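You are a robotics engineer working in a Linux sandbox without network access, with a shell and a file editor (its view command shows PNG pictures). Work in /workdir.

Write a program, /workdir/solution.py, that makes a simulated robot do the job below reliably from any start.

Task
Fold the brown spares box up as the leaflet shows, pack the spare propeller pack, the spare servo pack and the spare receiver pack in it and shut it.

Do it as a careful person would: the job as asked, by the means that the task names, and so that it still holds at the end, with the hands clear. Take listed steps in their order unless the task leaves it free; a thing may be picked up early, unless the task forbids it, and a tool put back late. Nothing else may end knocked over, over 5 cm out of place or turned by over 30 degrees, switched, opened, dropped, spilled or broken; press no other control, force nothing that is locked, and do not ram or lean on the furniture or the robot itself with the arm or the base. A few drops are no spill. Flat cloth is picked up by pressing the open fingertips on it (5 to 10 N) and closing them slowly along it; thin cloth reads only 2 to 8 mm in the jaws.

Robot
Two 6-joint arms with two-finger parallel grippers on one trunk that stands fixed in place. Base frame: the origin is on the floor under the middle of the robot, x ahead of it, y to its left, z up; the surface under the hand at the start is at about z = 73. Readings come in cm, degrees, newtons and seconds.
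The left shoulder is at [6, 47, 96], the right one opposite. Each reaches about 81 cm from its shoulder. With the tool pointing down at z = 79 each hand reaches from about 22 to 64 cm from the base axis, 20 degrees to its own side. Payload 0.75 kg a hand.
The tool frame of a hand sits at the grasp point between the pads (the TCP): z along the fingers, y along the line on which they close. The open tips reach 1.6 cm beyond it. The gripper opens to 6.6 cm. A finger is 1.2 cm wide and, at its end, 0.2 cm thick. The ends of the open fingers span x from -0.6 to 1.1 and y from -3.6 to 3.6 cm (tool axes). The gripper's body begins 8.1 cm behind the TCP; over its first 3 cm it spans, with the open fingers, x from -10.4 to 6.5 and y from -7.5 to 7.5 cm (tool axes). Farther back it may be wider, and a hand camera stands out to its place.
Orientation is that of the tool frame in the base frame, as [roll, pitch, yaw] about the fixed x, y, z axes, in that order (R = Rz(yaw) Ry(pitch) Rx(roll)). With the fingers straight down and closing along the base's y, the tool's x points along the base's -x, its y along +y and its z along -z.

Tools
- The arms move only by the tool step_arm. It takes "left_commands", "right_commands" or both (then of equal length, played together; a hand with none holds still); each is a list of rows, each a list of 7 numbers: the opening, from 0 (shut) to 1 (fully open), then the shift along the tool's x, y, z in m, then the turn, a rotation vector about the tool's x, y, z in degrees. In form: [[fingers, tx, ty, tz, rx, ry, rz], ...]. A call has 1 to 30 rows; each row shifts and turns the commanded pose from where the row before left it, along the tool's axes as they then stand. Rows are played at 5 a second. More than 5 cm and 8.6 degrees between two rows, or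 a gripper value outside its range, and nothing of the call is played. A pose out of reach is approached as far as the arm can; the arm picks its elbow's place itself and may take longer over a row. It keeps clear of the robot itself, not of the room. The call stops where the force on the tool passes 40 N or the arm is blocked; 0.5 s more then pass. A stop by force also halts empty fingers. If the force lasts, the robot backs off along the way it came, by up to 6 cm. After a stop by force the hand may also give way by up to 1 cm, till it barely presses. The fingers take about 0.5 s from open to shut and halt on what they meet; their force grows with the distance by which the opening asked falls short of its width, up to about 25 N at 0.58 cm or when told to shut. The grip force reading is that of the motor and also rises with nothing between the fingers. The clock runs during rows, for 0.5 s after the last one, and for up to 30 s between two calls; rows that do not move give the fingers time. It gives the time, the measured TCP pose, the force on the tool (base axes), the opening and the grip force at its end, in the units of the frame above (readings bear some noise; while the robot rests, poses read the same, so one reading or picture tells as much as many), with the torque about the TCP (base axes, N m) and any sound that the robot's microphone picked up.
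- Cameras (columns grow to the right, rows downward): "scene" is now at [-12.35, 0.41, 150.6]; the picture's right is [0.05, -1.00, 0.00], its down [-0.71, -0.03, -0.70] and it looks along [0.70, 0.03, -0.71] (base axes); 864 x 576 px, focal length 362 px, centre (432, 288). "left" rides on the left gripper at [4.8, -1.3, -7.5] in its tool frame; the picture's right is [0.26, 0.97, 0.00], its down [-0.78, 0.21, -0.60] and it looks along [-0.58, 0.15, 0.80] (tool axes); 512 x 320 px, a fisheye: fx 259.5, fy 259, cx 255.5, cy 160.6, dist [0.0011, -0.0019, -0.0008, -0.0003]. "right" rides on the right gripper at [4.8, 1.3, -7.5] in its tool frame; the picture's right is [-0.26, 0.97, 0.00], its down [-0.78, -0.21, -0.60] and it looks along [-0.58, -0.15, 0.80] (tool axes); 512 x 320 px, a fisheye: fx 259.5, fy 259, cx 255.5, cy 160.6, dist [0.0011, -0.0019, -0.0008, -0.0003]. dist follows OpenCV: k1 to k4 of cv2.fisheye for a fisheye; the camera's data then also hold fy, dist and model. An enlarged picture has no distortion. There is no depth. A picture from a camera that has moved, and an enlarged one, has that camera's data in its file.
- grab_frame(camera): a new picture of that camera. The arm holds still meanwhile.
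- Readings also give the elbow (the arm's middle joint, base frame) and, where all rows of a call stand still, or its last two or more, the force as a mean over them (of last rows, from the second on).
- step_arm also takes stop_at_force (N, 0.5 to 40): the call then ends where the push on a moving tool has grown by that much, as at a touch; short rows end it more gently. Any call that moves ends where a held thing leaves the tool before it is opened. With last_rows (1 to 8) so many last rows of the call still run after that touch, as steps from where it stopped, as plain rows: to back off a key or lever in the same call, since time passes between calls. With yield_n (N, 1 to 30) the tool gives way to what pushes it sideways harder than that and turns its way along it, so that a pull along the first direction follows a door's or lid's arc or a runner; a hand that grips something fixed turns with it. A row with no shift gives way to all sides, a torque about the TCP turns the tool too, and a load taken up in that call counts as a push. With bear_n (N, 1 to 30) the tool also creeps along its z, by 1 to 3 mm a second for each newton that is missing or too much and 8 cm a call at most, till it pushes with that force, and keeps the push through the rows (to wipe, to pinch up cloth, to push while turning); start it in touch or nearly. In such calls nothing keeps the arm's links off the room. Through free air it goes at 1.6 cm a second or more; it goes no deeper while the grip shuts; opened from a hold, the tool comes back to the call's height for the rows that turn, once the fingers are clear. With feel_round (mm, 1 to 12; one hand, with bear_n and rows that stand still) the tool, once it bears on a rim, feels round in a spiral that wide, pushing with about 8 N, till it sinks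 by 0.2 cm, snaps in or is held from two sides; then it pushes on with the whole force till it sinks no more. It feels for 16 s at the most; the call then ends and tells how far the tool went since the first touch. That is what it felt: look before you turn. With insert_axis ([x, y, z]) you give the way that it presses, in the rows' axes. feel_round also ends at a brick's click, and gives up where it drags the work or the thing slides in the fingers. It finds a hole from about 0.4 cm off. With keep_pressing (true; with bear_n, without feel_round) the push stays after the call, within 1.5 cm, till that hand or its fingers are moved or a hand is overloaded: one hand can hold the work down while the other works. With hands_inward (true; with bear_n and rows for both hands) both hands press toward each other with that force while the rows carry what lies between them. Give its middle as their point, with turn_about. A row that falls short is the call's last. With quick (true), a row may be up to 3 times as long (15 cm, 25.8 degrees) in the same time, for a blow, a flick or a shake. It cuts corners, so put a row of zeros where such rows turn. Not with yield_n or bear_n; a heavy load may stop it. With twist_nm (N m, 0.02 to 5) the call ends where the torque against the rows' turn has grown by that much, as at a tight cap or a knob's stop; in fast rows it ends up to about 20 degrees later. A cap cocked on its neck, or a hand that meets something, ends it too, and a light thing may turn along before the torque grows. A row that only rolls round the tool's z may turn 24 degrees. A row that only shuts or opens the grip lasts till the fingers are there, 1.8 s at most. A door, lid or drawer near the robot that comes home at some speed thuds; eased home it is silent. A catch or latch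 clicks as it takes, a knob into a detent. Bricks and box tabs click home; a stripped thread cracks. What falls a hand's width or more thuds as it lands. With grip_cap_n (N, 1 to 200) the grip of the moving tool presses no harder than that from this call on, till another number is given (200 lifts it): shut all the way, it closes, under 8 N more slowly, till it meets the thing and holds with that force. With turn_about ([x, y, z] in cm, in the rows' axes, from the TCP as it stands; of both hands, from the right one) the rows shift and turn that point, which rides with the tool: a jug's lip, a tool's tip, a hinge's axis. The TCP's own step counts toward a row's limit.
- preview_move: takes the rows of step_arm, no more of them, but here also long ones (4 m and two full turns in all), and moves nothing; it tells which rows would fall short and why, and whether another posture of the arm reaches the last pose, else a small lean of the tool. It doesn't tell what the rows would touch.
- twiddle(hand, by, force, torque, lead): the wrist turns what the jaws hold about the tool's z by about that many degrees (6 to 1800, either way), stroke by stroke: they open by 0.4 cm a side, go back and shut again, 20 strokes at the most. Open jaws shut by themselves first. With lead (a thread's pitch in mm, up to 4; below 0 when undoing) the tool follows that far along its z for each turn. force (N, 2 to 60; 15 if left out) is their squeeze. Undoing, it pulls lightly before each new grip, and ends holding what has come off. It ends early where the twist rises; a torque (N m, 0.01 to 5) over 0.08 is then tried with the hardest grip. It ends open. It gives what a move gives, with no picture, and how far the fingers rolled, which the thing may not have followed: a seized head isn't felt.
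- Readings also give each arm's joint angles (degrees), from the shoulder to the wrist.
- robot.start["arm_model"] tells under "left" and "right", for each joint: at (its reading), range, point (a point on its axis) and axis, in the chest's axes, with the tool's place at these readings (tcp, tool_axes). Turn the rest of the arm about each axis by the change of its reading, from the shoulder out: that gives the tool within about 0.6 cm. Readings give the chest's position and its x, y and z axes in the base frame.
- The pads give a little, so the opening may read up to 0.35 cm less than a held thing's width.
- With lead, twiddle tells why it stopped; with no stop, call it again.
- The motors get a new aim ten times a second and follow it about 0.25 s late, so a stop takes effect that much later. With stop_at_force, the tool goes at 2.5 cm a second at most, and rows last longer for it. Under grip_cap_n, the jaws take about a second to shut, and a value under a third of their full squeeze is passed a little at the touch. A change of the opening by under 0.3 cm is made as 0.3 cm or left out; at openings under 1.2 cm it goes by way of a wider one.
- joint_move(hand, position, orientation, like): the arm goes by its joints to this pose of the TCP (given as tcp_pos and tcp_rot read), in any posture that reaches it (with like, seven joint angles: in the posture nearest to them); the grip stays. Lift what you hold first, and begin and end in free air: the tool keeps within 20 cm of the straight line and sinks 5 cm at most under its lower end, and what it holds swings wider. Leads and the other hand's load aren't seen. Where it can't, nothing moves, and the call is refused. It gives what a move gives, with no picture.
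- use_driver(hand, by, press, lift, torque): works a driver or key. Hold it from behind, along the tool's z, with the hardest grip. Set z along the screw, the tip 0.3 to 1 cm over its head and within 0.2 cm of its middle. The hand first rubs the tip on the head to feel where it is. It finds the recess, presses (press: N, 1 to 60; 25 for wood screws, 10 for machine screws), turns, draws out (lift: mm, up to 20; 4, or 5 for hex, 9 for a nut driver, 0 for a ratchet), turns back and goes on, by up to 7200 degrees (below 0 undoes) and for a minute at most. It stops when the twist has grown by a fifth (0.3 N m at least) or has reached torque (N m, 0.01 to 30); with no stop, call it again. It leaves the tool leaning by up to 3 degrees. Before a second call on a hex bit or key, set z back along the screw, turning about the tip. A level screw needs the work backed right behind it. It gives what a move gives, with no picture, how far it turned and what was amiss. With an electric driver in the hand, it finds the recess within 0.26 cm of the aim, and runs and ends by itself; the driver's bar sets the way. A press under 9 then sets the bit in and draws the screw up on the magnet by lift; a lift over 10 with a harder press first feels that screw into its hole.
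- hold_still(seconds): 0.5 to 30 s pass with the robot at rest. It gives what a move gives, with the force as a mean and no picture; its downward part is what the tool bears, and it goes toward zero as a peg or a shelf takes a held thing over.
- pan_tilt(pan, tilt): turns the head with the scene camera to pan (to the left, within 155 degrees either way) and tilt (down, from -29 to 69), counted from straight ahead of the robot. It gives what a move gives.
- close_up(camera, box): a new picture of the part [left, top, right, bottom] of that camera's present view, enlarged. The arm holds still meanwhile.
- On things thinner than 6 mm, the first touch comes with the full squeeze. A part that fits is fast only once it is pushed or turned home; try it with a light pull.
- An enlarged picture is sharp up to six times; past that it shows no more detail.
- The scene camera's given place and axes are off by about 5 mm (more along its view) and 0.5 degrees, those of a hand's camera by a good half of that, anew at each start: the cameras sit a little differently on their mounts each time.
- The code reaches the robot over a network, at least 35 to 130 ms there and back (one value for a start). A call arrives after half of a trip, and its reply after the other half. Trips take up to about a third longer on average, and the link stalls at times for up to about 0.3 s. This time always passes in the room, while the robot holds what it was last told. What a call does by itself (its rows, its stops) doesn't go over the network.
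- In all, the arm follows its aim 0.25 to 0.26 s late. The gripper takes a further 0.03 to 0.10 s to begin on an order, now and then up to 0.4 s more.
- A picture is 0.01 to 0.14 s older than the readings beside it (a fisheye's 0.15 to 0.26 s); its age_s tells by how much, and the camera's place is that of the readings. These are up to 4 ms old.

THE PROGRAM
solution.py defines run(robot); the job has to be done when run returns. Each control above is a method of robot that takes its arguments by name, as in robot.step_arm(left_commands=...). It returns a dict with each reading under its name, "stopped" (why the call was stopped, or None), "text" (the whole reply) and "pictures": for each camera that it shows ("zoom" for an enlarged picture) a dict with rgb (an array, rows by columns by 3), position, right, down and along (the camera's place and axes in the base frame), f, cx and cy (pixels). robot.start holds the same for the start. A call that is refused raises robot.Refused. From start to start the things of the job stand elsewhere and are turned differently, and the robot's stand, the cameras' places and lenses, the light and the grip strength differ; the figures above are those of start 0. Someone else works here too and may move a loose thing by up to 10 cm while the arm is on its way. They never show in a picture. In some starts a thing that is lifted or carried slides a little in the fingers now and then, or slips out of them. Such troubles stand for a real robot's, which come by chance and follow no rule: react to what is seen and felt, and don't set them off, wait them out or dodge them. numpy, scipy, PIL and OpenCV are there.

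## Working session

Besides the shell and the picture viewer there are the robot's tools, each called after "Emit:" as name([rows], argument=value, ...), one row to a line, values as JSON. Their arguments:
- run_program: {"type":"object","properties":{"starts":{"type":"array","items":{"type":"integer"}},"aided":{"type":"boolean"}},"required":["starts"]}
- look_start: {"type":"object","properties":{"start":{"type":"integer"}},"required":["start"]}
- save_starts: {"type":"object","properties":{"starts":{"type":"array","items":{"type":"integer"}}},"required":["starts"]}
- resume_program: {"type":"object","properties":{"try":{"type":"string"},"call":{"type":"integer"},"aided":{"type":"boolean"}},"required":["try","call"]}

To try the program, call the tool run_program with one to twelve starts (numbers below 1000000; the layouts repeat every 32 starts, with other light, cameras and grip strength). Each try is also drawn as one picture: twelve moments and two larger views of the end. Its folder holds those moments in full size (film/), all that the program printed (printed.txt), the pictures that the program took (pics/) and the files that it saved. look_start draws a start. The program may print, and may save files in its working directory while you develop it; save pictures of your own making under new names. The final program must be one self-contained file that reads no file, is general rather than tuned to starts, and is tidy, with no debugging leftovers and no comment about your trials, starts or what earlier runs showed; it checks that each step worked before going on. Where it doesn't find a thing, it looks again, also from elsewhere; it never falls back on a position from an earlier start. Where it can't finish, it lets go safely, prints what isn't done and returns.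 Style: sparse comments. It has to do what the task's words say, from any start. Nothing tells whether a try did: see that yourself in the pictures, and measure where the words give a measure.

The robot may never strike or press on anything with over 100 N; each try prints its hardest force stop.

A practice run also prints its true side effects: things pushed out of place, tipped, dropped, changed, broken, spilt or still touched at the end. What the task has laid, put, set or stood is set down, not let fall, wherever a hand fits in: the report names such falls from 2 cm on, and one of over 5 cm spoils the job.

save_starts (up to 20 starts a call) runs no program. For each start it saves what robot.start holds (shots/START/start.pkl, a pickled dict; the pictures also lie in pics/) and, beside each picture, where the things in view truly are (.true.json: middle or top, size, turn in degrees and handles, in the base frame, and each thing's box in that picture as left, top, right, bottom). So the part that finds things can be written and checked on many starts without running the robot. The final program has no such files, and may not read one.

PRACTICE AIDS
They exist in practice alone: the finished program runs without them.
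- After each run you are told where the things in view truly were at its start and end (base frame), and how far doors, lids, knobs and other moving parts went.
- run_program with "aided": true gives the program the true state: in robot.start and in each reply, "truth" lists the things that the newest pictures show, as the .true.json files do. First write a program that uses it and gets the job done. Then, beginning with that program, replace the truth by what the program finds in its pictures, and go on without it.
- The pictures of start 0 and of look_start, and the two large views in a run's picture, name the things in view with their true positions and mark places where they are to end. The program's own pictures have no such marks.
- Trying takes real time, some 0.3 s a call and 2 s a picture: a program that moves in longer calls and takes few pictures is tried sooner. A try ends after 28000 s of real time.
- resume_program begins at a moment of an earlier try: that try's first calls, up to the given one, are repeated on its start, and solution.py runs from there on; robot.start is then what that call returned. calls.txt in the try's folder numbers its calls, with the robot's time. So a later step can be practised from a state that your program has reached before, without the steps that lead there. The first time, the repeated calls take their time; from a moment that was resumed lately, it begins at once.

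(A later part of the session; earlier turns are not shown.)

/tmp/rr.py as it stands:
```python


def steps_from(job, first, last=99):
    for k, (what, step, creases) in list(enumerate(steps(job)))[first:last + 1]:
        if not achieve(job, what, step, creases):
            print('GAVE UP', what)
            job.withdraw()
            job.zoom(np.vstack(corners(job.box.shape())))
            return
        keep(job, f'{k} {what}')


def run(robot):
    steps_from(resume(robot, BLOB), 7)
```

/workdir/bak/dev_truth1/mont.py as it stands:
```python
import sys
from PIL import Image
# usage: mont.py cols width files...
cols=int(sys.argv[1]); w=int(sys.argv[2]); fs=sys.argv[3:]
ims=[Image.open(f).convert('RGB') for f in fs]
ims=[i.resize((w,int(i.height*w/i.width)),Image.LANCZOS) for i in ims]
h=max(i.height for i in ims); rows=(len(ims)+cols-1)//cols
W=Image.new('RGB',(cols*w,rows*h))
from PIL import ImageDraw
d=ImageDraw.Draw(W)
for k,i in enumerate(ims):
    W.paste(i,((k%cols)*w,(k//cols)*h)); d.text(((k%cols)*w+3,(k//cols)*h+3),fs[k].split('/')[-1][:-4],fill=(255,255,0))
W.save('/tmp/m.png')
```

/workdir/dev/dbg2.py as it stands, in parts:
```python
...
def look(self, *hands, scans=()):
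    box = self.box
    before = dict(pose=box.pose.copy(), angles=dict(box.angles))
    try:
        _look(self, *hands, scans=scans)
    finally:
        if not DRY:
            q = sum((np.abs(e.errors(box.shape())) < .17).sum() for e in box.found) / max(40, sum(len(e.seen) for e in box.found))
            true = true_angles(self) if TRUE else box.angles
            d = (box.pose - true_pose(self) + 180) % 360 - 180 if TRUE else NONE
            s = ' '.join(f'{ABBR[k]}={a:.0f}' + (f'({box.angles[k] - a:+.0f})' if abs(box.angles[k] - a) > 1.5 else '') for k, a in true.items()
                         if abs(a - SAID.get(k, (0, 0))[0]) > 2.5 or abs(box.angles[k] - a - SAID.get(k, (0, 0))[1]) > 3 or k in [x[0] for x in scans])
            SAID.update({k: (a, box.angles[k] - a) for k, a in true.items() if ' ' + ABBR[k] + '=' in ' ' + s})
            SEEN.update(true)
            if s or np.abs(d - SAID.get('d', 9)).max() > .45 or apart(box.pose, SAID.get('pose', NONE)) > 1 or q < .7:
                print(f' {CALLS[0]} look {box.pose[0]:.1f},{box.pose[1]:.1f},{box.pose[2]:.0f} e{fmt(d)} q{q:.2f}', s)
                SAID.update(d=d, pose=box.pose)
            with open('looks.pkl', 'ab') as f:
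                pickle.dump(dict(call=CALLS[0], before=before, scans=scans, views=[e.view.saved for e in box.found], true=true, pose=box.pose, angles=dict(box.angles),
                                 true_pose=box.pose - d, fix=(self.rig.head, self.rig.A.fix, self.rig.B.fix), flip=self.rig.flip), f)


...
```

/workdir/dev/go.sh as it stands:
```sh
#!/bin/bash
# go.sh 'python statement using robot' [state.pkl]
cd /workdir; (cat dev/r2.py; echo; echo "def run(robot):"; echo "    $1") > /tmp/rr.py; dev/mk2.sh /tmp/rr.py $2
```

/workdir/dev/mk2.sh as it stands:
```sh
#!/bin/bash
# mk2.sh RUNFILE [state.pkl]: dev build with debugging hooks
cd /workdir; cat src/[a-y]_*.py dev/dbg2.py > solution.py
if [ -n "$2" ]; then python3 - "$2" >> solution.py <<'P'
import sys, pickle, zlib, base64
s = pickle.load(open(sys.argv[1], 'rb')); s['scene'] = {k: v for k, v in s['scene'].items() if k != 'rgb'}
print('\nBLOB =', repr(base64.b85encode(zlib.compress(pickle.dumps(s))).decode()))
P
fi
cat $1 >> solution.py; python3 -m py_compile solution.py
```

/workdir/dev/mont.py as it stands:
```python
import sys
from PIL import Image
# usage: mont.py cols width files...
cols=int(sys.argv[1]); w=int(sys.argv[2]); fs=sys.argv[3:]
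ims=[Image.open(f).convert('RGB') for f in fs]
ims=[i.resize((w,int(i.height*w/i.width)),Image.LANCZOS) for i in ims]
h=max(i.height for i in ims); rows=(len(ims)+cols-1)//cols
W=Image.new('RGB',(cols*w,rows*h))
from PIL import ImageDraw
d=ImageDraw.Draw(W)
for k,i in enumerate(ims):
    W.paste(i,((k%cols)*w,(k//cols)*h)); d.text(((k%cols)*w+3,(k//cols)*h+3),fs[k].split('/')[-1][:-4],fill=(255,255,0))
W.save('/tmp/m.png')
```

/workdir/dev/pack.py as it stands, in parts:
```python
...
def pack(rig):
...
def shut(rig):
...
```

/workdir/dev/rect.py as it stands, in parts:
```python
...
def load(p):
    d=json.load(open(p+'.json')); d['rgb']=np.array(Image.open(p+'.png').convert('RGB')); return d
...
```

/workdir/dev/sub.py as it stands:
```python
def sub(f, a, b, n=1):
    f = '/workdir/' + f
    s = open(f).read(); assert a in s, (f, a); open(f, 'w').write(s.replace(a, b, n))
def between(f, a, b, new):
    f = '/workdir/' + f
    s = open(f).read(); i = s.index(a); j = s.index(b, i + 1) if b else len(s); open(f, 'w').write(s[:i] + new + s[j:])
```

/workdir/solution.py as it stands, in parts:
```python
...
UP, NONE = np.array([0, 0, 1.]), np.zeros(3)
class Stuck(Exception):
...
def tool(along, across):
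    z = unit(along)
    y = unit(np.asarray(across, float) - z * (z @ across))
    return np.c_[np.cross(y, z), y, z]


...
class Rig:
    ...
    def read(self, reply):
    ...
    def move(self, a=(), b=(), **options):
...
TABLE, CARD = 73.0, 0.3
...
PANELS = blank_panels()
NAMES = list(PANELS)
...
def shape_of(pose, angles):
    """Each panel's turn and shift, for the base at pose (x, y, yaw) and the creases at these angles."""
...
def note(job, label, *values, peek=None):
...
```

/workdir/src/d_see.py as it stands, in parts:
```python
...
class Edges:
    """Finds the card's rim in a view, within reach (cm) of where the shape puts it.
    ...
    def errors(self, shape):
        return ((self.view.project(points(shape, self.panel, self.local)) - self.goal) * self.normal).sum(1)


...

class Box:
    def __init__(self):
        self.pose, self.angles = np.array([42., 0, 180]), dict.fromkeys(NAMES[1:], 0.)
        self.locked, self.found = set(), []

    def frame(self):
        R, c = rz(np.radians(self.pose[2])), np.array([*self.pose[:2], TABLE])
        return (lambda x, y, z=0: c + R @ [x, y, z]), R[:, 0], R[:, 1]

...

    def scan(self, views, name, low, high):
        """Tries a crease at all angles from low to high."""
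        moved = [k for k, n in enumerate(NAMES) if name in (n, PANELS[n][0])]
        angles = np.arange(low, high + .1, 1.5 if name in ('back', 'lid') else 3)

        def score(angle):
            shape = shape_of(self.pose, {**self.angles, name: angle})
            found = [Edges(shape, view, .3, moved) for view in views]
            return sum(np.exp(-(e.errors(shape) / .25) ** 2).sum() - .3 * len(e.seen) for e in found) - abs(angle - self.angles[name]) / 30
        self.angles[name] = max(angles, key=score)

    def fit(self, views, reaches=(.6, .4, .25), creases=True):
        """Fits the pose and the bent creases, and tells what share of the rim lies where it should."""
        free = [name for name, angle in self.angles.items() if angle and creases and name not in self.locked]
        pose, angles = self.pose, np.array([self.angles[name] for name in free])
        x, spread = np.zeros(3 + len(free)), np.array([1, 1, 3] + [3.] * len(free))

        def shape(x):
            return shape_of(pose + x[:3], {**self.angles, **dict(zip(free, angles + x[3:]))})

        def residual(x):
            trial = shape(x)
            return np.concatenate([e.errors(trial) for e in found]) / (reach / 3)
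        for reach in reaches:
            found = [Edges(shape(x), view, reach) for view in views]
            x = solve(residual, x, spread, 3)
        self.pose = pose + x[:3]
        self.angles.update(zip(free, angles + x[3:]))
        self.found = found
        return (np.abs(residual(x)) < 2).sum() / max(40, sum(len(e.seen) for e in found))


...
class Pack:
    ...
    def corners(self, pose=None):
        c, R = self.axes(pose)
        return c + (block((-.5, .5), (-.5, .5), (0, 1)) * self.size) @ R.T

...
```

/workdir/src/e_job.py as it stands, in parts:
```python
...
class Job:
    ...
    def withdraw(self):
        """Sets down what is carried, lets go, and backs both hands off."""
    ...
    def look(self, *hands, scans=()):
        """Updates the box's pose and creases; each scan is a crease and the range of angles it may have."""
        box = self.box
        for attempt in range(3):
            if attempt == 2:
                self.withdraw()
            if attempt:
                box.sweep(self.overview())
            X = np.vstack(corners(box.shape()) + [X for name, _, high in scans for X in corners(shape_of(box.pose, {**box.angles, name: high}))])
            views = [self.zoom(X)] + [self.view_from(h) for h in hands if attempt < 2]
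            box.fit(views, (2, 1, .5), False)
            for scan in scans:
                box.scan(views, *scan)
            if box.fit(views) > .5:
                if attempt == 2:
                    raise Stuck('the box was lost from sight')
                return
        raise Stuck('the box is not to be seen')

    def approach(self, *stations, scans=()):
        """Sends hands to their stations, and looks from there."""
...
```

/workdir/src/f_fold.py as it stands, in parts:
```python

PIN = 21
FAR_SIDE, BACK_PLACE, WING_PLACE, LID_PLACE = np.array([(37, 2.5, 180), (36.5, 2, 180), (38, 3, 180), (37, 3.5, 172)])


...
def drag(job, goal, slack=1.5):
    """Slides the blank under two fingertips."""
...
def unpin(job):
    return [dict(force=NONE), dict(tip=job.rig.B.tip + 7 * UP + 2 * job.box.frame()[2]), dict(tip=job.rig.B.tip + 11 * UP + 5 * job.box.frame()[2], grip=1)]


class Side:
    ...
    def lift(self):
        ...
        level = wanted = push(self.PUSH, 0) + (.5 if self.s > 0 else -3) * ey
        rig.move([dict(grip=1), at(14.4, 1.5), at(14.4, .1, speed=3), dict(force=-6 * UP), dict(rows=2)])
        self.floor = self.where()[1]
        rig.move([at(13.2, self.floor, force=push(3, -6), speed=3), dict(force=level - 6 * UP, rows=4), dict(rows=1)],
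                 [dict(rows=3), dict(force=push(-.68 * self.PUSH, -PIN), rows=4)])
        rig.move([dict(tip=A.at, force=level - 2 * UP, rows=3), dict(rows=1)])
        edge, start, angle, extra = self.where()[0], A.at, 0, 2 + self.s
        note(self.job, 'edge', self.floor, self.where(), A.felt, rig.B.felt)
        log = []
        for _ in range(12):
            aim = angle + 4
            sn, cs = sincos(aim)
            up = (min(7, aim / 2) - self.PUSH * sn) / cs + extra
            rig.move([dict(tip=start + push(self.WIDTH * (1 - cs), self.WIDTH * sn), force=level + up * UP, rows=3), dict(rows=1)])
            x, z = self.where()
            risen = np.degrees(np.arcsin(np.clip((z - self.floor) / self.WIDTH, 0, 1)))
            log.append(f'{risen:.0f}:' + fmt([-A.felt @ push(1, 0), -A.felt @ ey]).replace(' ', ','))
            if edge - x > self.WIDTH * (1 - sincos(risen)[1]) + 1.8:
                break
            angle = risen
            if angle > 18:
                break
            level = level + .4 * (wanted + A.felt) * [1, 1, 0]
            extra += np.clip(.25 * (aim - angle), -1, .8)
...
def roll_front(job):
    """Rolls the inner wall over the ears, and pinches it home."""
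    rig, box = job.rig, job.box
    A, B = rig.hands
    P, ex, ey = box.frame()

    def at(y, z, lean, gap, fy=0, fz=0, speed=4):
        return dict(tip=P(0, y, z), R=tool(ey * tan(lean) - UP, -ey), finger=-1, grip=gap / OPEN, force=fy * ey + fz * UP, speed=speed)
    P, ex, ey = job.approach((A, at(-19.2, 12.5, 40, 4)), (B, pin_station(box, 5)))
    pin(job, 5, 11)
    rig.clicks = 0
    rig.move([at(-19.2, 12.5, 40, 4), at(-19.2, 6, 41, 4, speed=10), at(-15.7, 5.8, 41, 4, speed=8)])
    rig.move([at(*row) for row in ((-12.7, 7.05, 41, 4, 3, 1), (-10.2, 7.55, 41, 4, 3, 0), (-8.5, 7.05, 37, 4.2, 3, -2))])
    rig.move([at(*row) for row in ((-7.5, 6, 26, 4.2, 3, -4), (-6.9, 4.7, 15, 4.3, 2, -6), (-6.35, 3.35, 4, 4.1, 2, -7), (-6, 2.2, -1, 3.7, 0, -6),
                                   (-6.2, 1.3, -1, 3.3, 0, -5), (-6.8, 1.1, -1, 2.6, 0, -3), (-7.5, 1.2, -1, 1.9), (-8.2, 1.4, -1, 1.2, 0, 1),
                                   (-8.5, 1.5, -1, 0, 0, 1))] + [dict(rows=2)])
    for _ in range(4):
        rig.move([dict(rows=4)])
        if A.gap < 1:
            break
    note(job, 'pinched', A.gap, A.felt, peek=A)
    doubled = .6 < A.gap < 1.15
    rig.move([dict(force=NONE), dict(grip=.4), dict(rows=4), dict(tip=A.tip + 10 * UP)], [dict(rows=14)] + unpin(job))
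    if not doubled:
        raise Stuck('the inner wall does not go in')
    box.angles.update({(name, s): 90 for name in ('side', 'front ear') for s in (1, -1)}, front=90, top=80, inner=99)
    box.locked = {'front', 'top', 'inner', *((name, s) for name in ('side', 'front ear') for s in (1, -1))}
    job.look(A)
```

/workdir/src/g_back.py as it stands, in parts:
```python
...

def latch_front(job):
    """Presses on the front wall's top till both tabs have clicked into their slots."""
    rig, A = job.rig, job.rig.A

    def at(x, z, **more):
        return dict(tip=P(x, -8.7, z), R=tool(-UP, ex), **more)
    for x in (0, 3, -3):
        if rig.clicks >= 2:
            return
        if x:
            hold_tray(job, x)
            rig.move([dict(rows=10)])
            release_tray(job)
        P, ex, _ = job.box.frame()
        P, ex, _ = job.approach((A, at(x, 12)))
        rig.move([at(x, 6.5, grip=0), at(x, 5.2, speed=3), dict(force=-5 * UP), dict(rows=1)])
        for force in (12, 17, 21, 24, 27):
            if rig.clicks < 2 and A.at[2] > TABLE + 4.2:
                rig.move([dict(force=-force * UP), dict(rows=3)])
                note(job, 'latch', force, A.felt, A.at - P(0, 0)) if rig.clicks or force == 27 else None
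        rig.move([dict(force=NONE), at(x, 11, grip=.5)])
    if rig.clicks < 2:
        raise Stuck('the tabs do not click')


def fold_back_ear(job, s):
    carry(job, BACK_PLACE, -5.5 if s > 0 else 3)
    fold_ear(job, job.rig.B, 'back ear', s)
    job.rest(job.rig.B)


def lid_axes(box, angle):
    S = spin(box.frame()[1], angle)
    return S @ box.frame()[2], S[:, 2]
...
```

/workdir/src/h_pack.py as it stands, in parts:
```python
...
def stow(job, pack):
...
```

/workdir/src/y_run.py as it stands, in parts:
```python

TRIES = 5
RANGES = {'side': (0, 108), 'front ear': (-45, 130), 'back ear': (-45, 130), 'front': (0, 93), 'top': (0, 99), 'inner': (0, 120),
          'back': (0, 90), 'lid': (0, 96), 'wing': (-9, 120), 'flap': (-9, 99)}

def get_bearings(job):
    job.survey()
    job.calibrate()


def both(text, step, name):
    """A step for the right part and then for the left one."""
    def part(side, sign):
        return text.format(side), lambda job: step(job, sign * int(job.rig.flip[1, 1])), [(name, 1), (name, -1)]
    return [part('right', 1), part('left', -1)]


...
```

View /tmp/m.png

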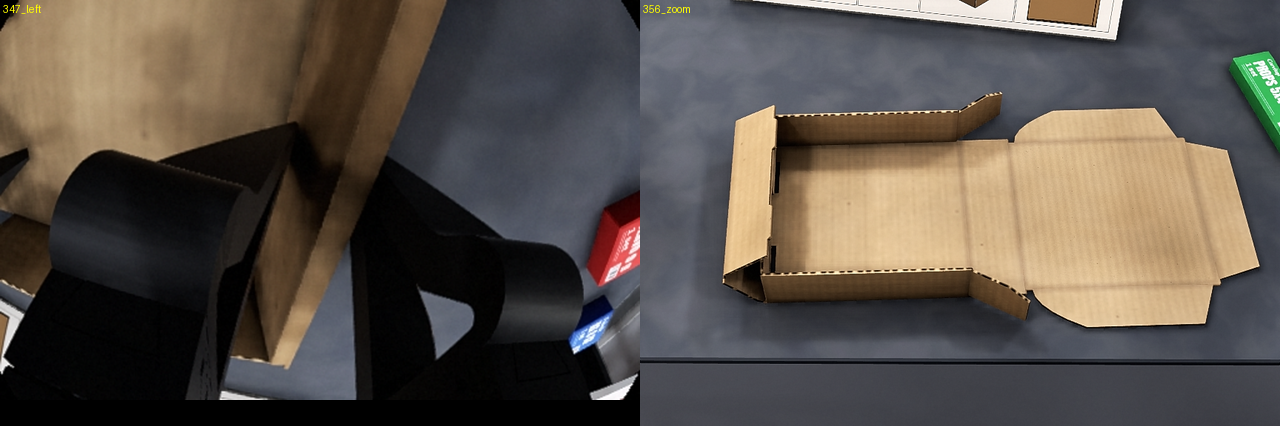

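```bash
cd /workdir && python3 - <<'EOF'
exec(open('/workdir/dev/sub.py').read())
sub('src/f_fold.py', '''    for _ in range(4):
        rig.move([dict(rows=4)])
        if A.gap < 1:
            break
    note(job, 'pinched', A.gap, A.felt, peek=A)
''', '''    log = []
    for force in (0, 0, 8, 14, 20, 25, 0, 25):
        rig.move([dict(force=-force * UP), dict(rows=3)])
        log.append(A.gap)
        if A.gap < 1:
            break
    note(job, 'pinched', log, A.felt, rig.last[A.name + '_gripper_force'], peek=A)
''')
EOF
dev/go.sh 'steps_from(resume(robot, BLOB), 7)' runs/071_start1/state_288.pkl; sed -i 's/^TRIES = 5/TRIES = 1/' solution.py
```

```text
(no output)
```

Emit:
resume_program(try="071_start1", call=288, aided=true)

```text
start 1: the program ran to its end; ended at 490 s after 40 calls; force stops 0; side effects: none; picture: runs/074_start1/film.png
truly, at the start (base frame, cm): brown spares box middle [43.8, 7.8, 73.1], turned -174.0 degrees; spare propeller pack middle [42.7, -34.8, 73.9], turned -165.0 degrees; brown spares box inside top [43.8, 7.6, 73.3], turned -174.0 degrees; spare servo pack middle [37.0, 32.9, 74.0], turned 39.0 degrees; spare receiver pack middle [47.3, 41.4, 74.0], turned 45.0 degrees; brown spares box inner wall middle [42.1, 24.6, 73.1], turned to 0.0 degrees (shut 90.0, open 0.0); brown spares box wall top middle [42.4, 22.0, 73.1], turned to -0.0 degrees (shut 90.0, open 0.0); brown spares box front wall middle [42.6, 19.3, 73.1], turned to -0.0 degrees (shut 90.0, open 0.0); brown spares box left front ear middle [53.6, 20.6, 73.1], turned to -0.0 degrees (shut 90.0, open 0.0); brown spares box right front ear middle [31.7, 18.4, 73.1], turned to -0.0 degrees (shut 90.0, open 0.0); brown spares box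 right back ear middle [34.0, -4.7, 73.1], turned to 0.0 degrees (shut 90.0, open 0.0); brown spares box left side middle [54.8, 8.9, 73.1], turned to 0.0 degrees (shut 90.0, open 0.0); brown spares box right side middle [32.8, 6.7, 73.1], turned to 0.0 degrees (shut 90.0, open 0.0); brown spares box right lid wing middle [36.1, -15.9, 73.1], turned to 0.0 degrees (shut 90.0, open 0.0); brown spares box back wall middle [44.9, -3.7, 73.1], turned to -0.0 degrees (shut 90.0, open 0.0); brown spares box lid middle [46.0, -14.6, 73.1], turned to 0.0 degrees (shut 90.0, open 0.0)
truly, at the end (base frame, cm): brown spares box middle [37.6, 3.5, 73.1], turned -178.0 degrees; spare propeller pack middle [50.1, -37.2, 73.9], turned -165.0 degrees; brown spares box inside top [37.6, 3.3, 73.3], turned -178.0 degrees; spare servo pack middle [37.0, 32.9, 74.0], turned 39.0 degrees; spare receiver pack middle [47.3, 41.4, 74.0], turned 45.0 degrees; brown spares box lid flap middle [38.7, -29.6, 73.2], turned to 0.3 degrees (shut 90.0, open 0.0); brown spares box right lid wing middle [28.3, -19.7, 73.2], turned to 0.4 degrees (shut 90.0, open 0.0); brown spares box wall top middle [37.3, 15.5, 77.2], turned to 50.3 degrees (shut 90.0, open 0.0); brown spares box inner wall middle [37.3, 13.2, 78.2], turned to 60.1 degrees (shut 90.0, open 0.0); brown spares box lid middle [38.3, -19.0, 73.2], turned to -0.0 degrees (shut 90.0, open 0.0); brown spares box right front ear middle [31.6, 12.3, 75.5], turned to 87.3 degrees (shut 90.0, open 0.0); brown spares box front wall middle [37.3, 14.1, 75.0], turned to 52.0 degrees (shut 90.0, open 0.0); brown spares box right back ear middle [28.0, -7.9, 75.5], turned to -29.5 degrees (shut 90.0, open 0.0); brown spares box left front ear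 middle [43.1, 12.5, 75.5], turned to 89.4 degrees (shut 90.0, open 0.0); brown spares box left lid wing middle [48.4, -19.0, 73.2], turned to 0.2 degrees (shut 90.0, open 0.0)
truly, parts that move: brown spares box inner wall turns from 90 (shut) to 0 (open) degrees: 0 at the start, 0 to 112.1 on the way, 60.1 at the end; brown spares box wall top turns from 90 (shut) to 0 (open) degrees: -0 at the start, -0 to 89.5 on the way, 50.3 at the end; brown spares box front wall turns from 90 (shut) to 0 (open) degrees: -0 at the start, -0 to 90.6 on the way, 52 at the end; brown spares box left front ear turns from 90 (shut) to 0 (open) degrees: -0 at the start, -0 to 91.6 on the way, 89.4 at the end; brown spares box right front ear turns from 90 (shut) to 0 (open) degrees: -0 at the start, -0 to 90.7 on the way, 87.3 at the end; brown spares box right back ear turns from 90 (shut) to 0 (open) degrees: 0 at the start, -29.5 to 0 on the way, -29.5 at the end; brown spares box left side turns from 90 (shut) to 0 (open) degrees: 0 at the start, 0 to 90.8 on the way, 90.6 at the end; brown spares box right side turns from 90 (shut) to 0 (open) degrees: 0 at the start, 0 to 90.3 on the way, 90 at the end
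 293 look 37.5,3.5,182 e[0.1 0.1 -0] q0.68 rs=86 ls=91 rfe=83(-5) lfe=92 fw=45 top=9(+6) iw=8(-5) rbe=-30(-2) lbe=-35(+40)
 306 pinched [1.8 1.7 1.6 1.6 1.5 1.5 0.8] [-1.4 4.2 5] 29.10 rs=90 rfe=90 fw=90 top=68 iw=112
 309 look 37.5,3.5,182 e[-0.1 0 -0] q0.50 rs=90 rfe=87(+3) fw=52(+38) top=50(+30) iw=60(+39)
== 7 fold the top and the inner wall over @309
 324 look 37.5,3.5,182 e[-0.1 0 -0] q0.61 
click the tabs home: the box was lost from sight
GAVE UP click the tabs home
```

```bash
cd /workdir && cat > /tmp/e3.py <<'EOF'
exec(open('/workdir/dev/sub.py').read())
import re
f = 'src/d_see.py'
between(f, "    def scan(self, views, name, low, high):", "    def fit(self", '''    def scan(self, views, options):
        """Of these sets of crease angles, takes the one that the views bear out best."""
        moved = [k for k, name in enumerate(NAMES) if name in options[0] or PANELS[name][0] in options[0]]

        def score(option):
            shape = shape_of(self.pose, {**self.angles, **option})
            found = [Edges(shape, view, .3, moved) for view in views]
            change = max(abs(angle - self.angles[name]) for name, angle in option.items())
            return sum(np.exp(-(e.errors(shape) / .25) ** 2).sum() - .3 * len(e.seen) for e in found) - change / 30
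        self.angles.update(max(options, key=score))

''')
sub(f, "class Box:", '''def span(name, low, high):
    return [{name: angle} for angle in np.arange(low, high + .1, 1.5 if name in ('back', 'lid') else 3)]


class Box:''')
f = 'src/e_job.py'
sub(f, "each scan is a crease and the range of angles it may have.", "each scan lists the angles that some creases may have.")
sub(f, "[X for name, _, high in scans for X in corners(shape_of(box.pose, {**box.angles, name: high}))]", "[X for scan in scans for X in corners(shape_of(box.pose, {**box.angles, **scan[-1]}))]")
sub(f, "box.scan(views, *scan)", "box.scan(views, scan)")
for f in ('src/f_fold.py', 'src/g_back.py', 'src/h_pack.py'):
    s = open('/workdir/' + f).read()
    s = '\n'.join(re.sub(r"(?<=[\[ ])\((name|ear|'\w+'|\('wing', s\)), (-?\d+), (\d+)\)", r"span(\1, \2, \3)", l) if 'scans=' in l else l for l in s.split('\n'))
    open('/workdir/' + f, 'w').write(s)
f = 'src/f_fold.py'
between(f, "    log = []\n    for force in (0, 0, 8", "", '''    log = []
    for _ in range(5):
        rig.move([dict(force=NONE), dict(rows=7)])
        doubled = .6 < A.gap < 1.1
        log.append(A.gap)
        rig.move([dict(force=-28 * UP), dict(rows=4)])
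        log.append(A.gap)
        if doubled:
            break
    note(job, 'pinched', log, A.felt, A.at[2] - TABLE, rig.last[A.name + '_gripper_force'], peek=A)
    rig.move([dict(force=-15 * UP), dict(grip=.2, rows=4), dict(force=NONE, grip=.4), dict(rows=3), dict(tip=A.tip + 10 * UP)], [dict(rows=20)] + unpin(job))
    job.look(A, scans=[ROLLED])
    if box.angles['front'] < 80:
        raise Stuck('the inner wall springs out')
''')
sub(f, "PIN = 21\n", "PIN = 21\nROLLED = [dict(front=48., top=angle, inner=angle + 3) for angle in np.arange(10., 70, 5)] + [dict(front=90., top=78., inner=101.)]\n")
f = 'src/g_back.py'
between(f, "def latch_front(job):", "def fold_back_ear", '''def latch_front(job):
    """Presses on the front wall's top till both tabs have clicked into their slots."""
    rig, A = job.rig, job.rig.A

    def at(x, z, **more):
        return dict(tip=P(x, -8.7, z), R=tool(-UP, ex), **more)
    for x in (0, 3, -3):
        if rig.clicks >= 2:
            return
        P, ex, _ = job.box.frame()
        P, ex, _ = job.approach((A, at(x, 12)))
        rig.move([at(x, 6.5, grip=0), at(x, 5.2, speed=3), dict(force=-5 * UP), dict(rows=1)])
        for force in (12, 17, 21, 24, 27):
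            if rig.clicks < 2 and A.at[2] > TABLE + 4.2:
                rig.move([dict(force=-force * UP), dict(rows=3)])
                note(job, 'latch', force, A.felt, A.at - P(0, 0)) if rig.clicks or force == 27 else None
        rig.move([dict(force=NONE), at(x, 11, grip=.5)])
    if rig.clicks < 2:
        raise Stuck('the tabs do not click')


def fold_inner_wall(job):
    box = job.box
    if box.angles['front'] < 80:
        drag(job, FAR_SIDE, 3)
        roll_front(job)
    latch_front(job)
    held = {'front': 90, 'top': 80, 'inner': 99, **{(name, s): 90 for name in ('side', 'front ear') for s in (1, -1)}}
    box.angles.update(held)
    box.locked = set(held)


''')
f = 'src/y_run.py'
between(f, "RANGES = ", "def get_bearings", "\n\n")
between(f, "def both(", "", '''def both(text, step, name, low, high):
    """A step for the right part and then for the left one."""
    def part(side, sign):
        return text.format(side), lambda job: step(job, sign * int(job.rig.flip[1, 1])), [span((name, s), low, high) for s in (1, -1)]
    return [part('right', 1), part('left', -1)]


def steps(job):
    """In the leaflet's order: what is done, how, and the angles that a failed try may leave."""
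    return [('find the box', get_bearings, None),
            ('make room for folding', make_room, []),
            *both('fold up the {} side', fold_side, 'side', 0, 108),
            *both('fold in the {} front ear', fold_front_ear, 'front ear', -45, 130),
            ('fold up the front wall', fold_front_wall, [span('front', 0, 70), span('top', 0, 45)]),
            ('fold the top and the inner wall over, till the tabs click', fold_inner_wall, [ROLLED]),
            *both('fold in the {} back ear', fold_back_ear, 'back ear', -45, 130),
            ('fold up the back wall', fold_back_wall, [span('back', 0, 60), span('lid', 0, 60)]),
            *both('fold in the {} wing', fold_wing, 'wing', -9, 120),
            ('fold the flap', fold_flap, [span('flap', -9, 90)]),
            *((f'pack the {pack.name} pack', lambda job, pack=pack: stow(job, pack), []) for pack in job.packs),
            ('shut the lid', shut_lid, [span('back', 20, 90), span('lid', 0, 96), span('flap', 0, 99)])]


def achieve(job, what, step, scans):
    """Tries a step till its checks pass, letting go and looking afresh in between."""
    for count in range(TRIES):
        try:
            if count:
                job.withdraw()
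            if count and scans is not None:
                job.look(scans=scans)
            step(job)
            return True
        except Stuck as trouble:
            print(f'{what}: {trouble}')
    return False
''')
sub('dev/dbg2.py', "k in [x[0] for x in scans]", "any(k in x[0] for x in scans)")
EOF
python3 /tmp/e3.py; grep -n "scans=" src/*.py | cut -c1-170
dev/go.sh 'steps_from(resume(robot, BLOB), 7)' runs/071_start1/state_288.pkl; sed -i 's/^TRIES = 5/TRIES = 2/' solution.py
```

```text
src/e_job.py:86:    def look(self, *hands, scans=()):
src/e_job.py:105:    def approach(self, *stations, scans=()):
src/e_job.py:110:        self.look(*(h for h, _ in stations), scans=scans)
src/f_fold.py:154:        job.look(rig.A, scans=[span(name, 0, 24)])
src/f_fold.py:163:        job.look(rig.A, scans=[span(name, 0, 108)] + [span(ear, -45, 15) for ear in ears])
src/f_fold.py:192:    P, ex, ey = job.approach((h, pose(strokes[flip][0], 8)), scans=[span(ear, -45, 120)])
src/f_fold.py:204:    job.look(h, scans=[span(ear, -20, 130)])
src/f_fold.py:249:    job.look(A, scans=[span('top', 0, 30)])
src/f_fold.py:278:    job.look(A, scans=[span('front', 0, 70)])
src/f_fold.py:317:    job.look(A, scans=[ROLLED])
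src/g_back.py:121:    job.look(scans=[span('back', 0, 60)])
src/g_back.py:147:    job.look(B, scans=[span('back', 20, 60), span(('wing', s), 0, 120)])
src/g_back.py:167:    job.look(B, scans=[span('back', 20, 60), span('flap', 0, 90)])
src/h_pack.py:228:        job.look(A, scans=[span('lid', 45, 84)])
src/h_pack.py:247:    job.look(scans=[span('lid', 60, 96)])
src/y_run.py:41:                job.look(scans=scans)
```

Emit:
resume_program(try="071_start1", call=288, aided=true)

```text
start 1: the program ran to its end; ended at 847 s after 222 calls; force stops 0; side effects: none; picture: runs/075_start1/film.png
truly, at the start (base frame, cm): brown spares box middle [43.8, 7.8, 73.1], turned -174.0 degrees; spare propeller pack middle [42.7, -34.8, 73.9], turned -165.0 degrees; brown spares box inside top [43.8, 7.6, 73.3], turned -174.0 degrees; spare servo pack middle [37.0, 32.9, 74.0], turned 39.0 degrees; spare receiver pack middle [47.3, 41.4, 74.0], turned 45.0 degrees; brown spares box inner wall middle [42.1, 24.6, 73.1], turned to 0.0 degrees (shut 90.0, open 0.0); brown spares box wall top middle [42.4, 22.0, 73.1], turned to -0.0 degrees (shut 90.0, open 0.0); brown spares box front wall middle [42.6, 19.3, 73.1], turned to -0.0 degrees (shut 90.0, open 0.0); brown spares box left front ear middle [53.6, 20.6, 73.1], turned to -0.0 degrees (shut 90.0, open 0.0); brown spares box right front ear middle [31.7, 18.4, 73.1], turned to -0.0 degrees (shut 90.0, open 0.0); brown spares box right back ear middle [34.0, -4.7, 73.1], turned to 0.0 degrees (shut 90.0, open 0.0); brown spares box left side middle [54.8, 8.9, 73.1], turned to 0.0 degrees (shut 90.0, open 0.0); brown spares box right side middle [32.8, 6.7, 73.1], turned to 0.0 degrees (shut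 90.0, open 0.0); brown spares box right lid wing middle [36.1, -15.9, 73.1], turned to 0.0 degrees (shut 90.0, open 0.0); brown spares box back wall middle [44.9, -3.7, 73.1], turned to -0.0 degrees (shut 90.0, open 0.0); brown spares box lid middle [46.0, -14.6, 73.1], turned to 0.0 degrees (shut 90.0, open 0.0)
truly, at the end (base frame, cm): brown spares box middle [37.2, 3.6, 73.1], turned 172.0 degrees; brown spares box inside top [37.2, 3.5, 73.3], turned 172.0 degrees; brown spares box lid flap middle [38.6, 13.3, 78.8], turned to 11.2 degrees (shut 90.0, open 0.0); brown spares box right front ear middle [32.8, 13.2, 75.5], turned to 89.6 degrees (shut 90.0, open 0.0); brown spares box wall top middle [38.5, 12.4, 77.9], turned to 79.5 degrees (shut 90.0, open 0.0); brown spares box front wall middle [38.5, 12.7, 75.5], turned to 89.5 degrees (shut 90.0, open 0.0); brown spares box inner wall middle [38.4, 12.0, 75.7], turned to 99.4 degrees (shut 90.0, open 0.0); brown spares box right lid wing middle [29.0, 4.5, 76.7], turned to 87.8 degrees (shut 90.0, open 0.0)
truly, parts that move: brown spares box inner wall turns from 90 (shut) to 0 (open) degrees: 0 at the start, 0 to 110.5 on the way, 99.4 at the end; brown spares box wall top turns from 90 (shut) to 0 (open) degrees: -0 at the start, -0 to 85.1 on the way, 79.5 at the end; brown spares box front wall turns from 90 (shut) to 0 (open) degrees: -0 at the start, -0 to 90.6 on the way, 89.5 at the end; brown spares box left front ear turns from 90 (shut) to 0 (open) degrees: -0 at the start, -0 to 91.6 on the way, 89.6 at the end; brown spares box right front ear turns from 90 (shut) to 0 (open) degrees: -0 at the start, -0 to 90.7 on the way, 89.6 at the end; brown spares box right back ear turns from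 90 (shut) to 0 (open) degrees: 0 at the start, -29.5 to 159.5 on the way, 89.4 at the end; brown spares box left side turns from 90 (shut) to 0 (open) degrees: 0 at the start, 0 to 90.8 on the way, 90.2 at the end; brown spares box right side turns from 90 (shut) to 0 (open) degrees: 0 at the start, 0 to 90.7 on the way, 90.1 at the end
till the tabs click @313
 316 look 37.6,3.7,182 e[-0.1 0.1 -0] q0.83 rfe=90 top=81 iw=98
 319 look 36.6,2.1,180 e[-0.1 0.1 0.3] q0.76 
 328 look 36.6,2.1,180 e[-0.1 0.2 0.5] q0.85 rbe=-30
 332 ear 0.18 [2.2 2.8 0.4] [-20 160] rbe=160
 336 look 36.7,1.9,180 e[-0 0.1 0.5] q0.83 rbe=92
== 8 fold in the right back ear @337
 342 look 36.6,2.0,180 e[-0.1 0.2 0.5] q0.80 lbe=-35(+37)
 346 look 36.7,2.2,180 e[-0 0.1 0.4] q0.81 lbe=-35
 350 ear 0.18 [-9 -8 2.3] [-35 160] lbe=158
 354 look 36.6,2.2,181 e[-0.1 0.1 0.6] q0.80 lbe=91
== 9 fold in the left back ear @356
 364 look 37.2,3.3,172 e[-0.1 0.1 0.4] q0.75 
 373 lid 0.18 [0.5 -0.2 -5] lid=14
 375 up 0.20 [-6 -12 -3.3] lid=11 flap=-13
 378 look 37.2,3.4,173 e[-0 0.1 -0.5] q0.82 bw=-0(+39)
== 10 fold up the back wall @378
 380 look 38.0,3.1,179 e[-0.1 0.2 -0.6] q0.81 
 385 wing 0.18 [-1.4 -2.4 -0.3] lid=6
 388 turned 0.20 [-1.4 -1.4 3.7] rw=152 flap=-53
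 392 look 38.1,3.0,179 e[-0.1 0.1 0.3] q0.64 bw=33 lid=4(-3) rw=88(-32) flap=-54(+54)
== 11 fold in the right wing @392
 394 look 36.7,3.6,172 e[-0.1 0.1 0.2] q0.76 flap=-28(+28)
 397 look 36.7,3.6,172 e[-0.1 0.1 0.3] q0.73 lid=0(-2)
 399 wing 0.18 [-4.5 -3.4 -0.1] lid=5
 402 turned 0.20 [3.6 5 -1.2] lw=153 flap=-53
 406 look 36.9,3.6,173 e[0.1 0.1 -0.3] q0.66 bw=33 lid=7(-6) rw=88(-29) lw=88 flap=-53(+53)
== 12 fold in the left wing @406
 410 look 36.8,3.6,172 e[-0 0.1 -0.5] q0.66 lid=1 flap=-29(+29)
 413 flap 0.20 [-3.2 -2.7 -0.6] flap=101
 416 look 36.8,3.7,172 e[-0 0.1 0.1] q0.80 bw=33(-2) flap=53(+3)
== 13 fold the flap @416
 426 grip servo 4.29 [-1.1 0.3 4.5] 
 427 look 36.7,3.7,172 e[-0.1 0.1 0.1] q0.78 bw=31
 430 set 4.29 [-2.2 4.4 7] [-0 0.1 -0] 
== 14 pack the servo pack @434
 442 grip receiver 4.29 [-0.7 -0.1 4] 
 446 set 4.29 [-2.2 1.8 9] [0.1 0.1 0] 
== 15 pack the receiver pack @451
 459 grip propeller 0.00 [-3.1 -1.7 16] 
 470 grip propeller 3.81 [-1.2 0 1.5] 
 474 set 3.81 [-1.2 -1.8 4.1] [-0.2 0 -0.1] 
== 16 pack the propeller pack @478
 489 look 36.8,3.9,173 e[0.1 0.2 0.5] q0.74 bw=91 lid=66(+2) flap=53(-2)
 489 opening 22.27 [-3.5 -6 3.1] 
 492 look 36.8,4.0,173 e[0 0.2 0.6] q0.73 lid=68(+2)
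 492 opening 21.20 [-1.8 -3.7 4] 
 494 A on [-2.5 2.7 2] lid=71 flap=59
 497 tuck [-3.3 8 4.4] bw=88 lid=75 flap=66
 499 tuck [-2.1 16 7] lid=80
 501 tuck [-3.5 16 4.8] lid=85 flap=59
 503 tuck [-0.5 8 6] flap=63
 506 down [-1.9 3.1 11] 5.14 lid=92 flap=-7
 510 look 37.1,3.6,171 e[-0.1 0 -0.7] q0.54 bw=87 lid=89 rw=88(-23) flap=11(+74)
== 17 shut the lid @510
```

```bash
cd /workdir && head -8 runs/075_start1/printed.txt | cut -c1-200; ls runs/075_start1/pics | grep png | tail -22 | tr '\n' ' '; python3 dev/mont.py 3 520 $(ls runs/075_start1/pics/*.png | tail -12)
```

```text
 293 look 37.5,3.5,182 e[0.1 0.1 0] q0.68 rs=86 ls=91 rfe=83(-8) lfe=92 fw=45 top=9(+6) iw=8(-5) rbe=-30(-2) lbe=-35(+40)
 303 pinched [1.8 1.7 0.8 0.8] [-3.4 6 29] 1.44 30.40 rs=90 rfe=90 fw=90 top=71 iw=109
 307 look 37.7,3.6,182 e[0.1 0.1 -0.2] q0.77 rs=90(-2) rfe=90(-11) fw=90 top=76(-2) iw=103(-2)
 310 look 37.7,3.6,182 e[0.1 0.1 -0.3] q0.78 rfe=90(-6)
  >>312  heard: click, click
 312 latch 12 [-3.1 1.3 14] [-0.6 9 4.9] 
== 7 fold the top and the inner wall over, till the tabs click @313
 316 look 37.6,3.7,182 e[-0.1 0.1 -0] q0.83 rfe=90 top=81 iw=98
507_zoom.png 511_right.png 515_zoom.png 519_zoom.png 523_right.png 525_zoom.png 532_zoom.png 533_zoom.png 536_zoom.png 537_left.png 538_right.png 543_zoom.png 544_left.png 546_zoom.png 547_left.png 549_left.png 552_left.png 554_left.png 556_left.png 558_left.png 562_left.png 566_zoom.png 
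```

View /tmp/m.png

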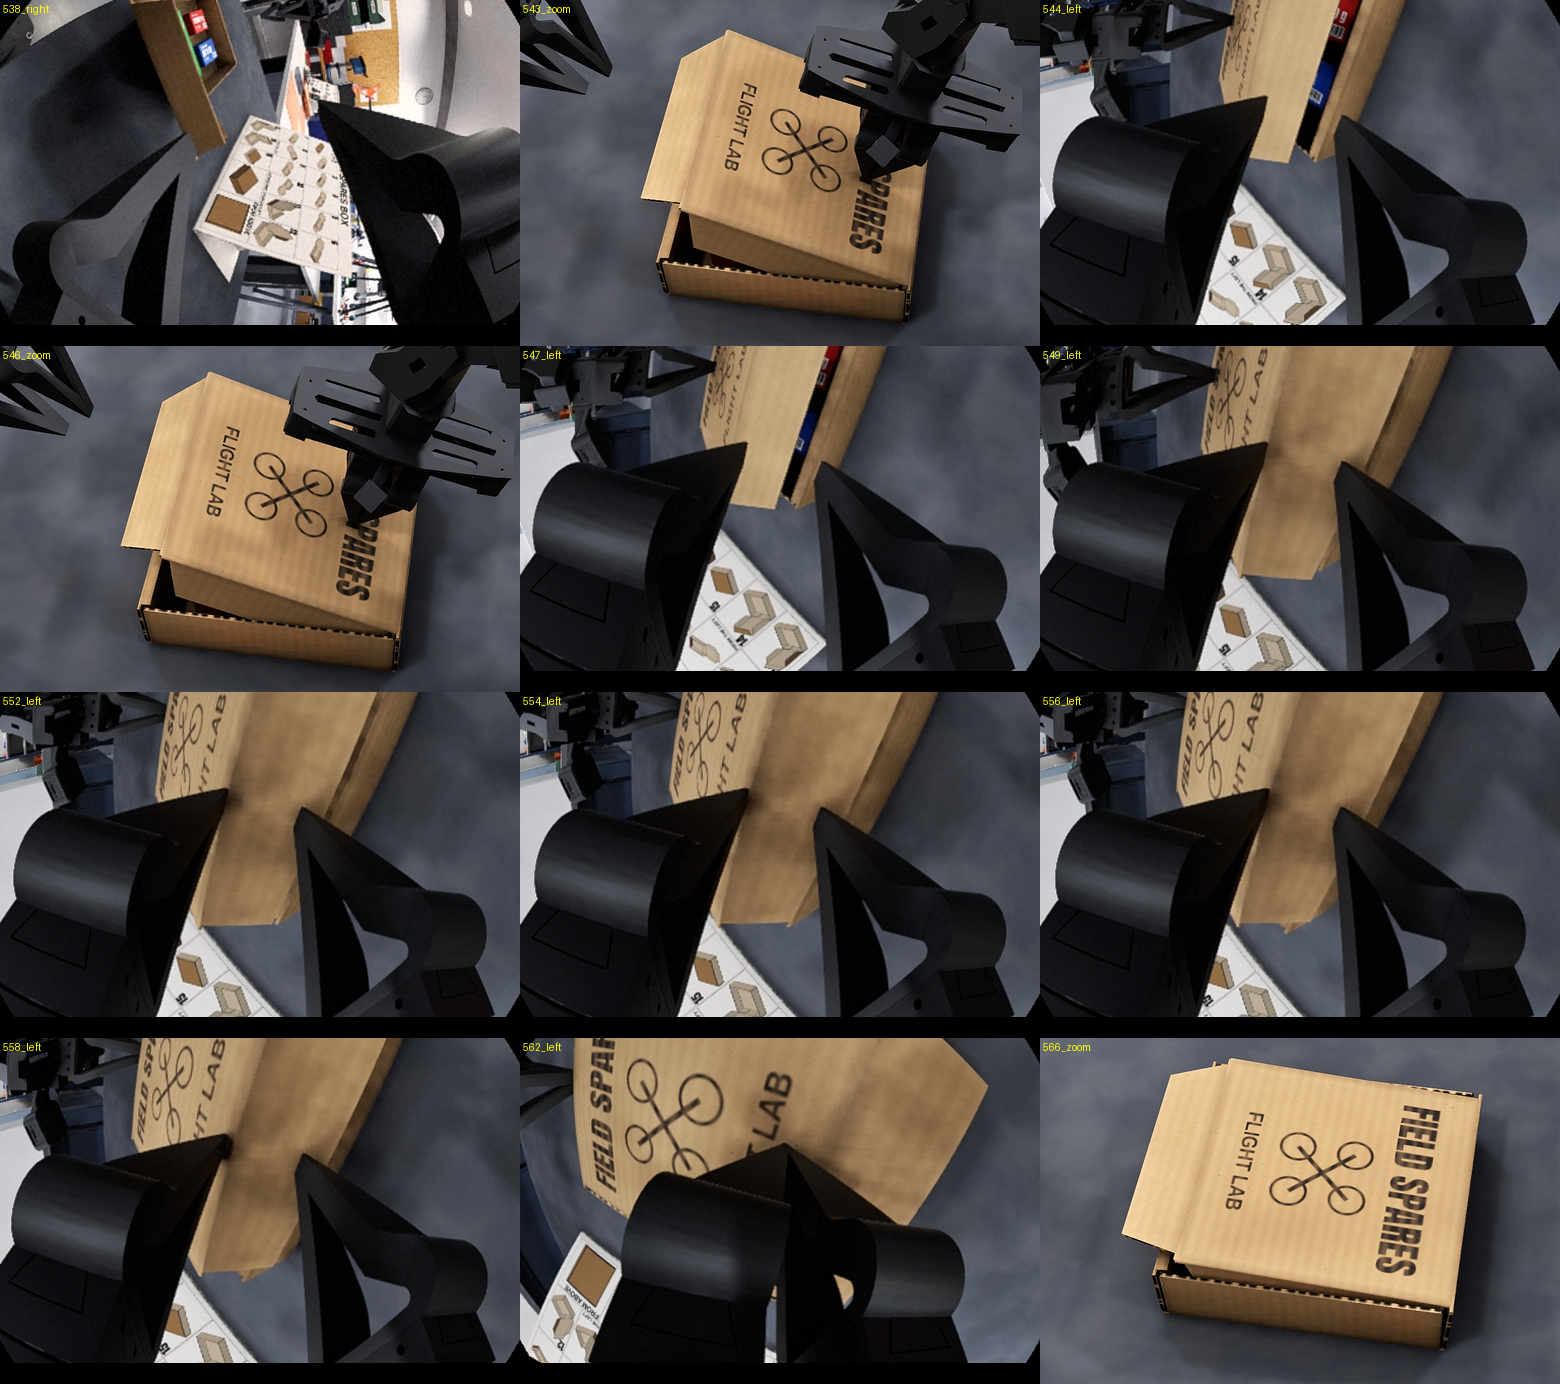

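```bash
cd /workdir
ls runs/075_start1/pics | grep png | tail -62 | head -42 | tr '\n' ' '; grep -n "" runs/075_start1/calls.txt | sed -n '451,472p' | tr '\n' ';'
```

```text
402_right.png 406_zoom.png 408_zoom.png 409_left.png 413_zoom.png 415_zoom.png 416_right.png 422_right.png 424_right.png 427_zoom.png 429_zoom.png 432_zoom.png 433_right.png 435_right.png 438_right.png 441_zoom.png 442_right.png 444_zoom.png 446_zoom.png 447_right.png 450_right.png 453_right.png 456_zoom.png 457_right.png 460_zoom.png 461_right.png 464_right.png 467_zoom.png 468_right.png 470_zoom.png 473_zoom.png 477_left.png 479_zoom.png 485_zoom.png 486_zoom.png 490_zoom.png 494_left.png 496_zoom.png 503_zoom.png 504_zoom.png 507_zoom.png 511_right.png 451:451 744.6 s close_up;452:452 745.5 s joint_move;453:453 746.2 s joint_move;454:454 746.3 s close_up;455:455 747.6 s joint_move;456:456 750.0 s step_arm;457:457 751.3 s step_arm;458:458 751.4 s grab_frame;459:459 756.5 s step_arm;460:460 761.0 s step_arm;461:461 761.0 s close_up;462:462 761.9 s joint_move;463:463 763.4 s joint_move;464:464 764.6 s joint_move;465:465 764.7 s close_up;466:466 766.0 s joint_move;467:467 768.8 s step_arm;468:468 769.9 s step_arm;469:469 770.0 s grab_frame;470:470 775.1 s step_arm;471:471 775.1 s close_up;472:472 782.0 s step_arm;
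```

```bash
cd /workdir && P=runs/075_start1/pics; python3 dev/mont.py 3 520 $P/438_right.png $P/441_zoom.png $P/442_right.png $P/507_zoom.png $P/511_right.png $P/523_right.png; python3 - <<'EOF'
import json
for n in ('511_right','523_right'):
    d=json.load(open(f'/workdir/runs/075_start1/pics/{n}.json')); print({k:v for k,v in d.items() if k in('position','along','right')})
EOF
```

```text
{'position': [41.35, -34.6, 93.11], 'right': [-0.0298, 0.9994, 0.0159], 'along': [0.6026, 0.0305, -0.7975]}
{'position': [48.57, -34.56, 93.02], 'right': [-0.0548, 0.9983, 0.0152], 'along': [0.6023, 0.0452, -0.797]}
```

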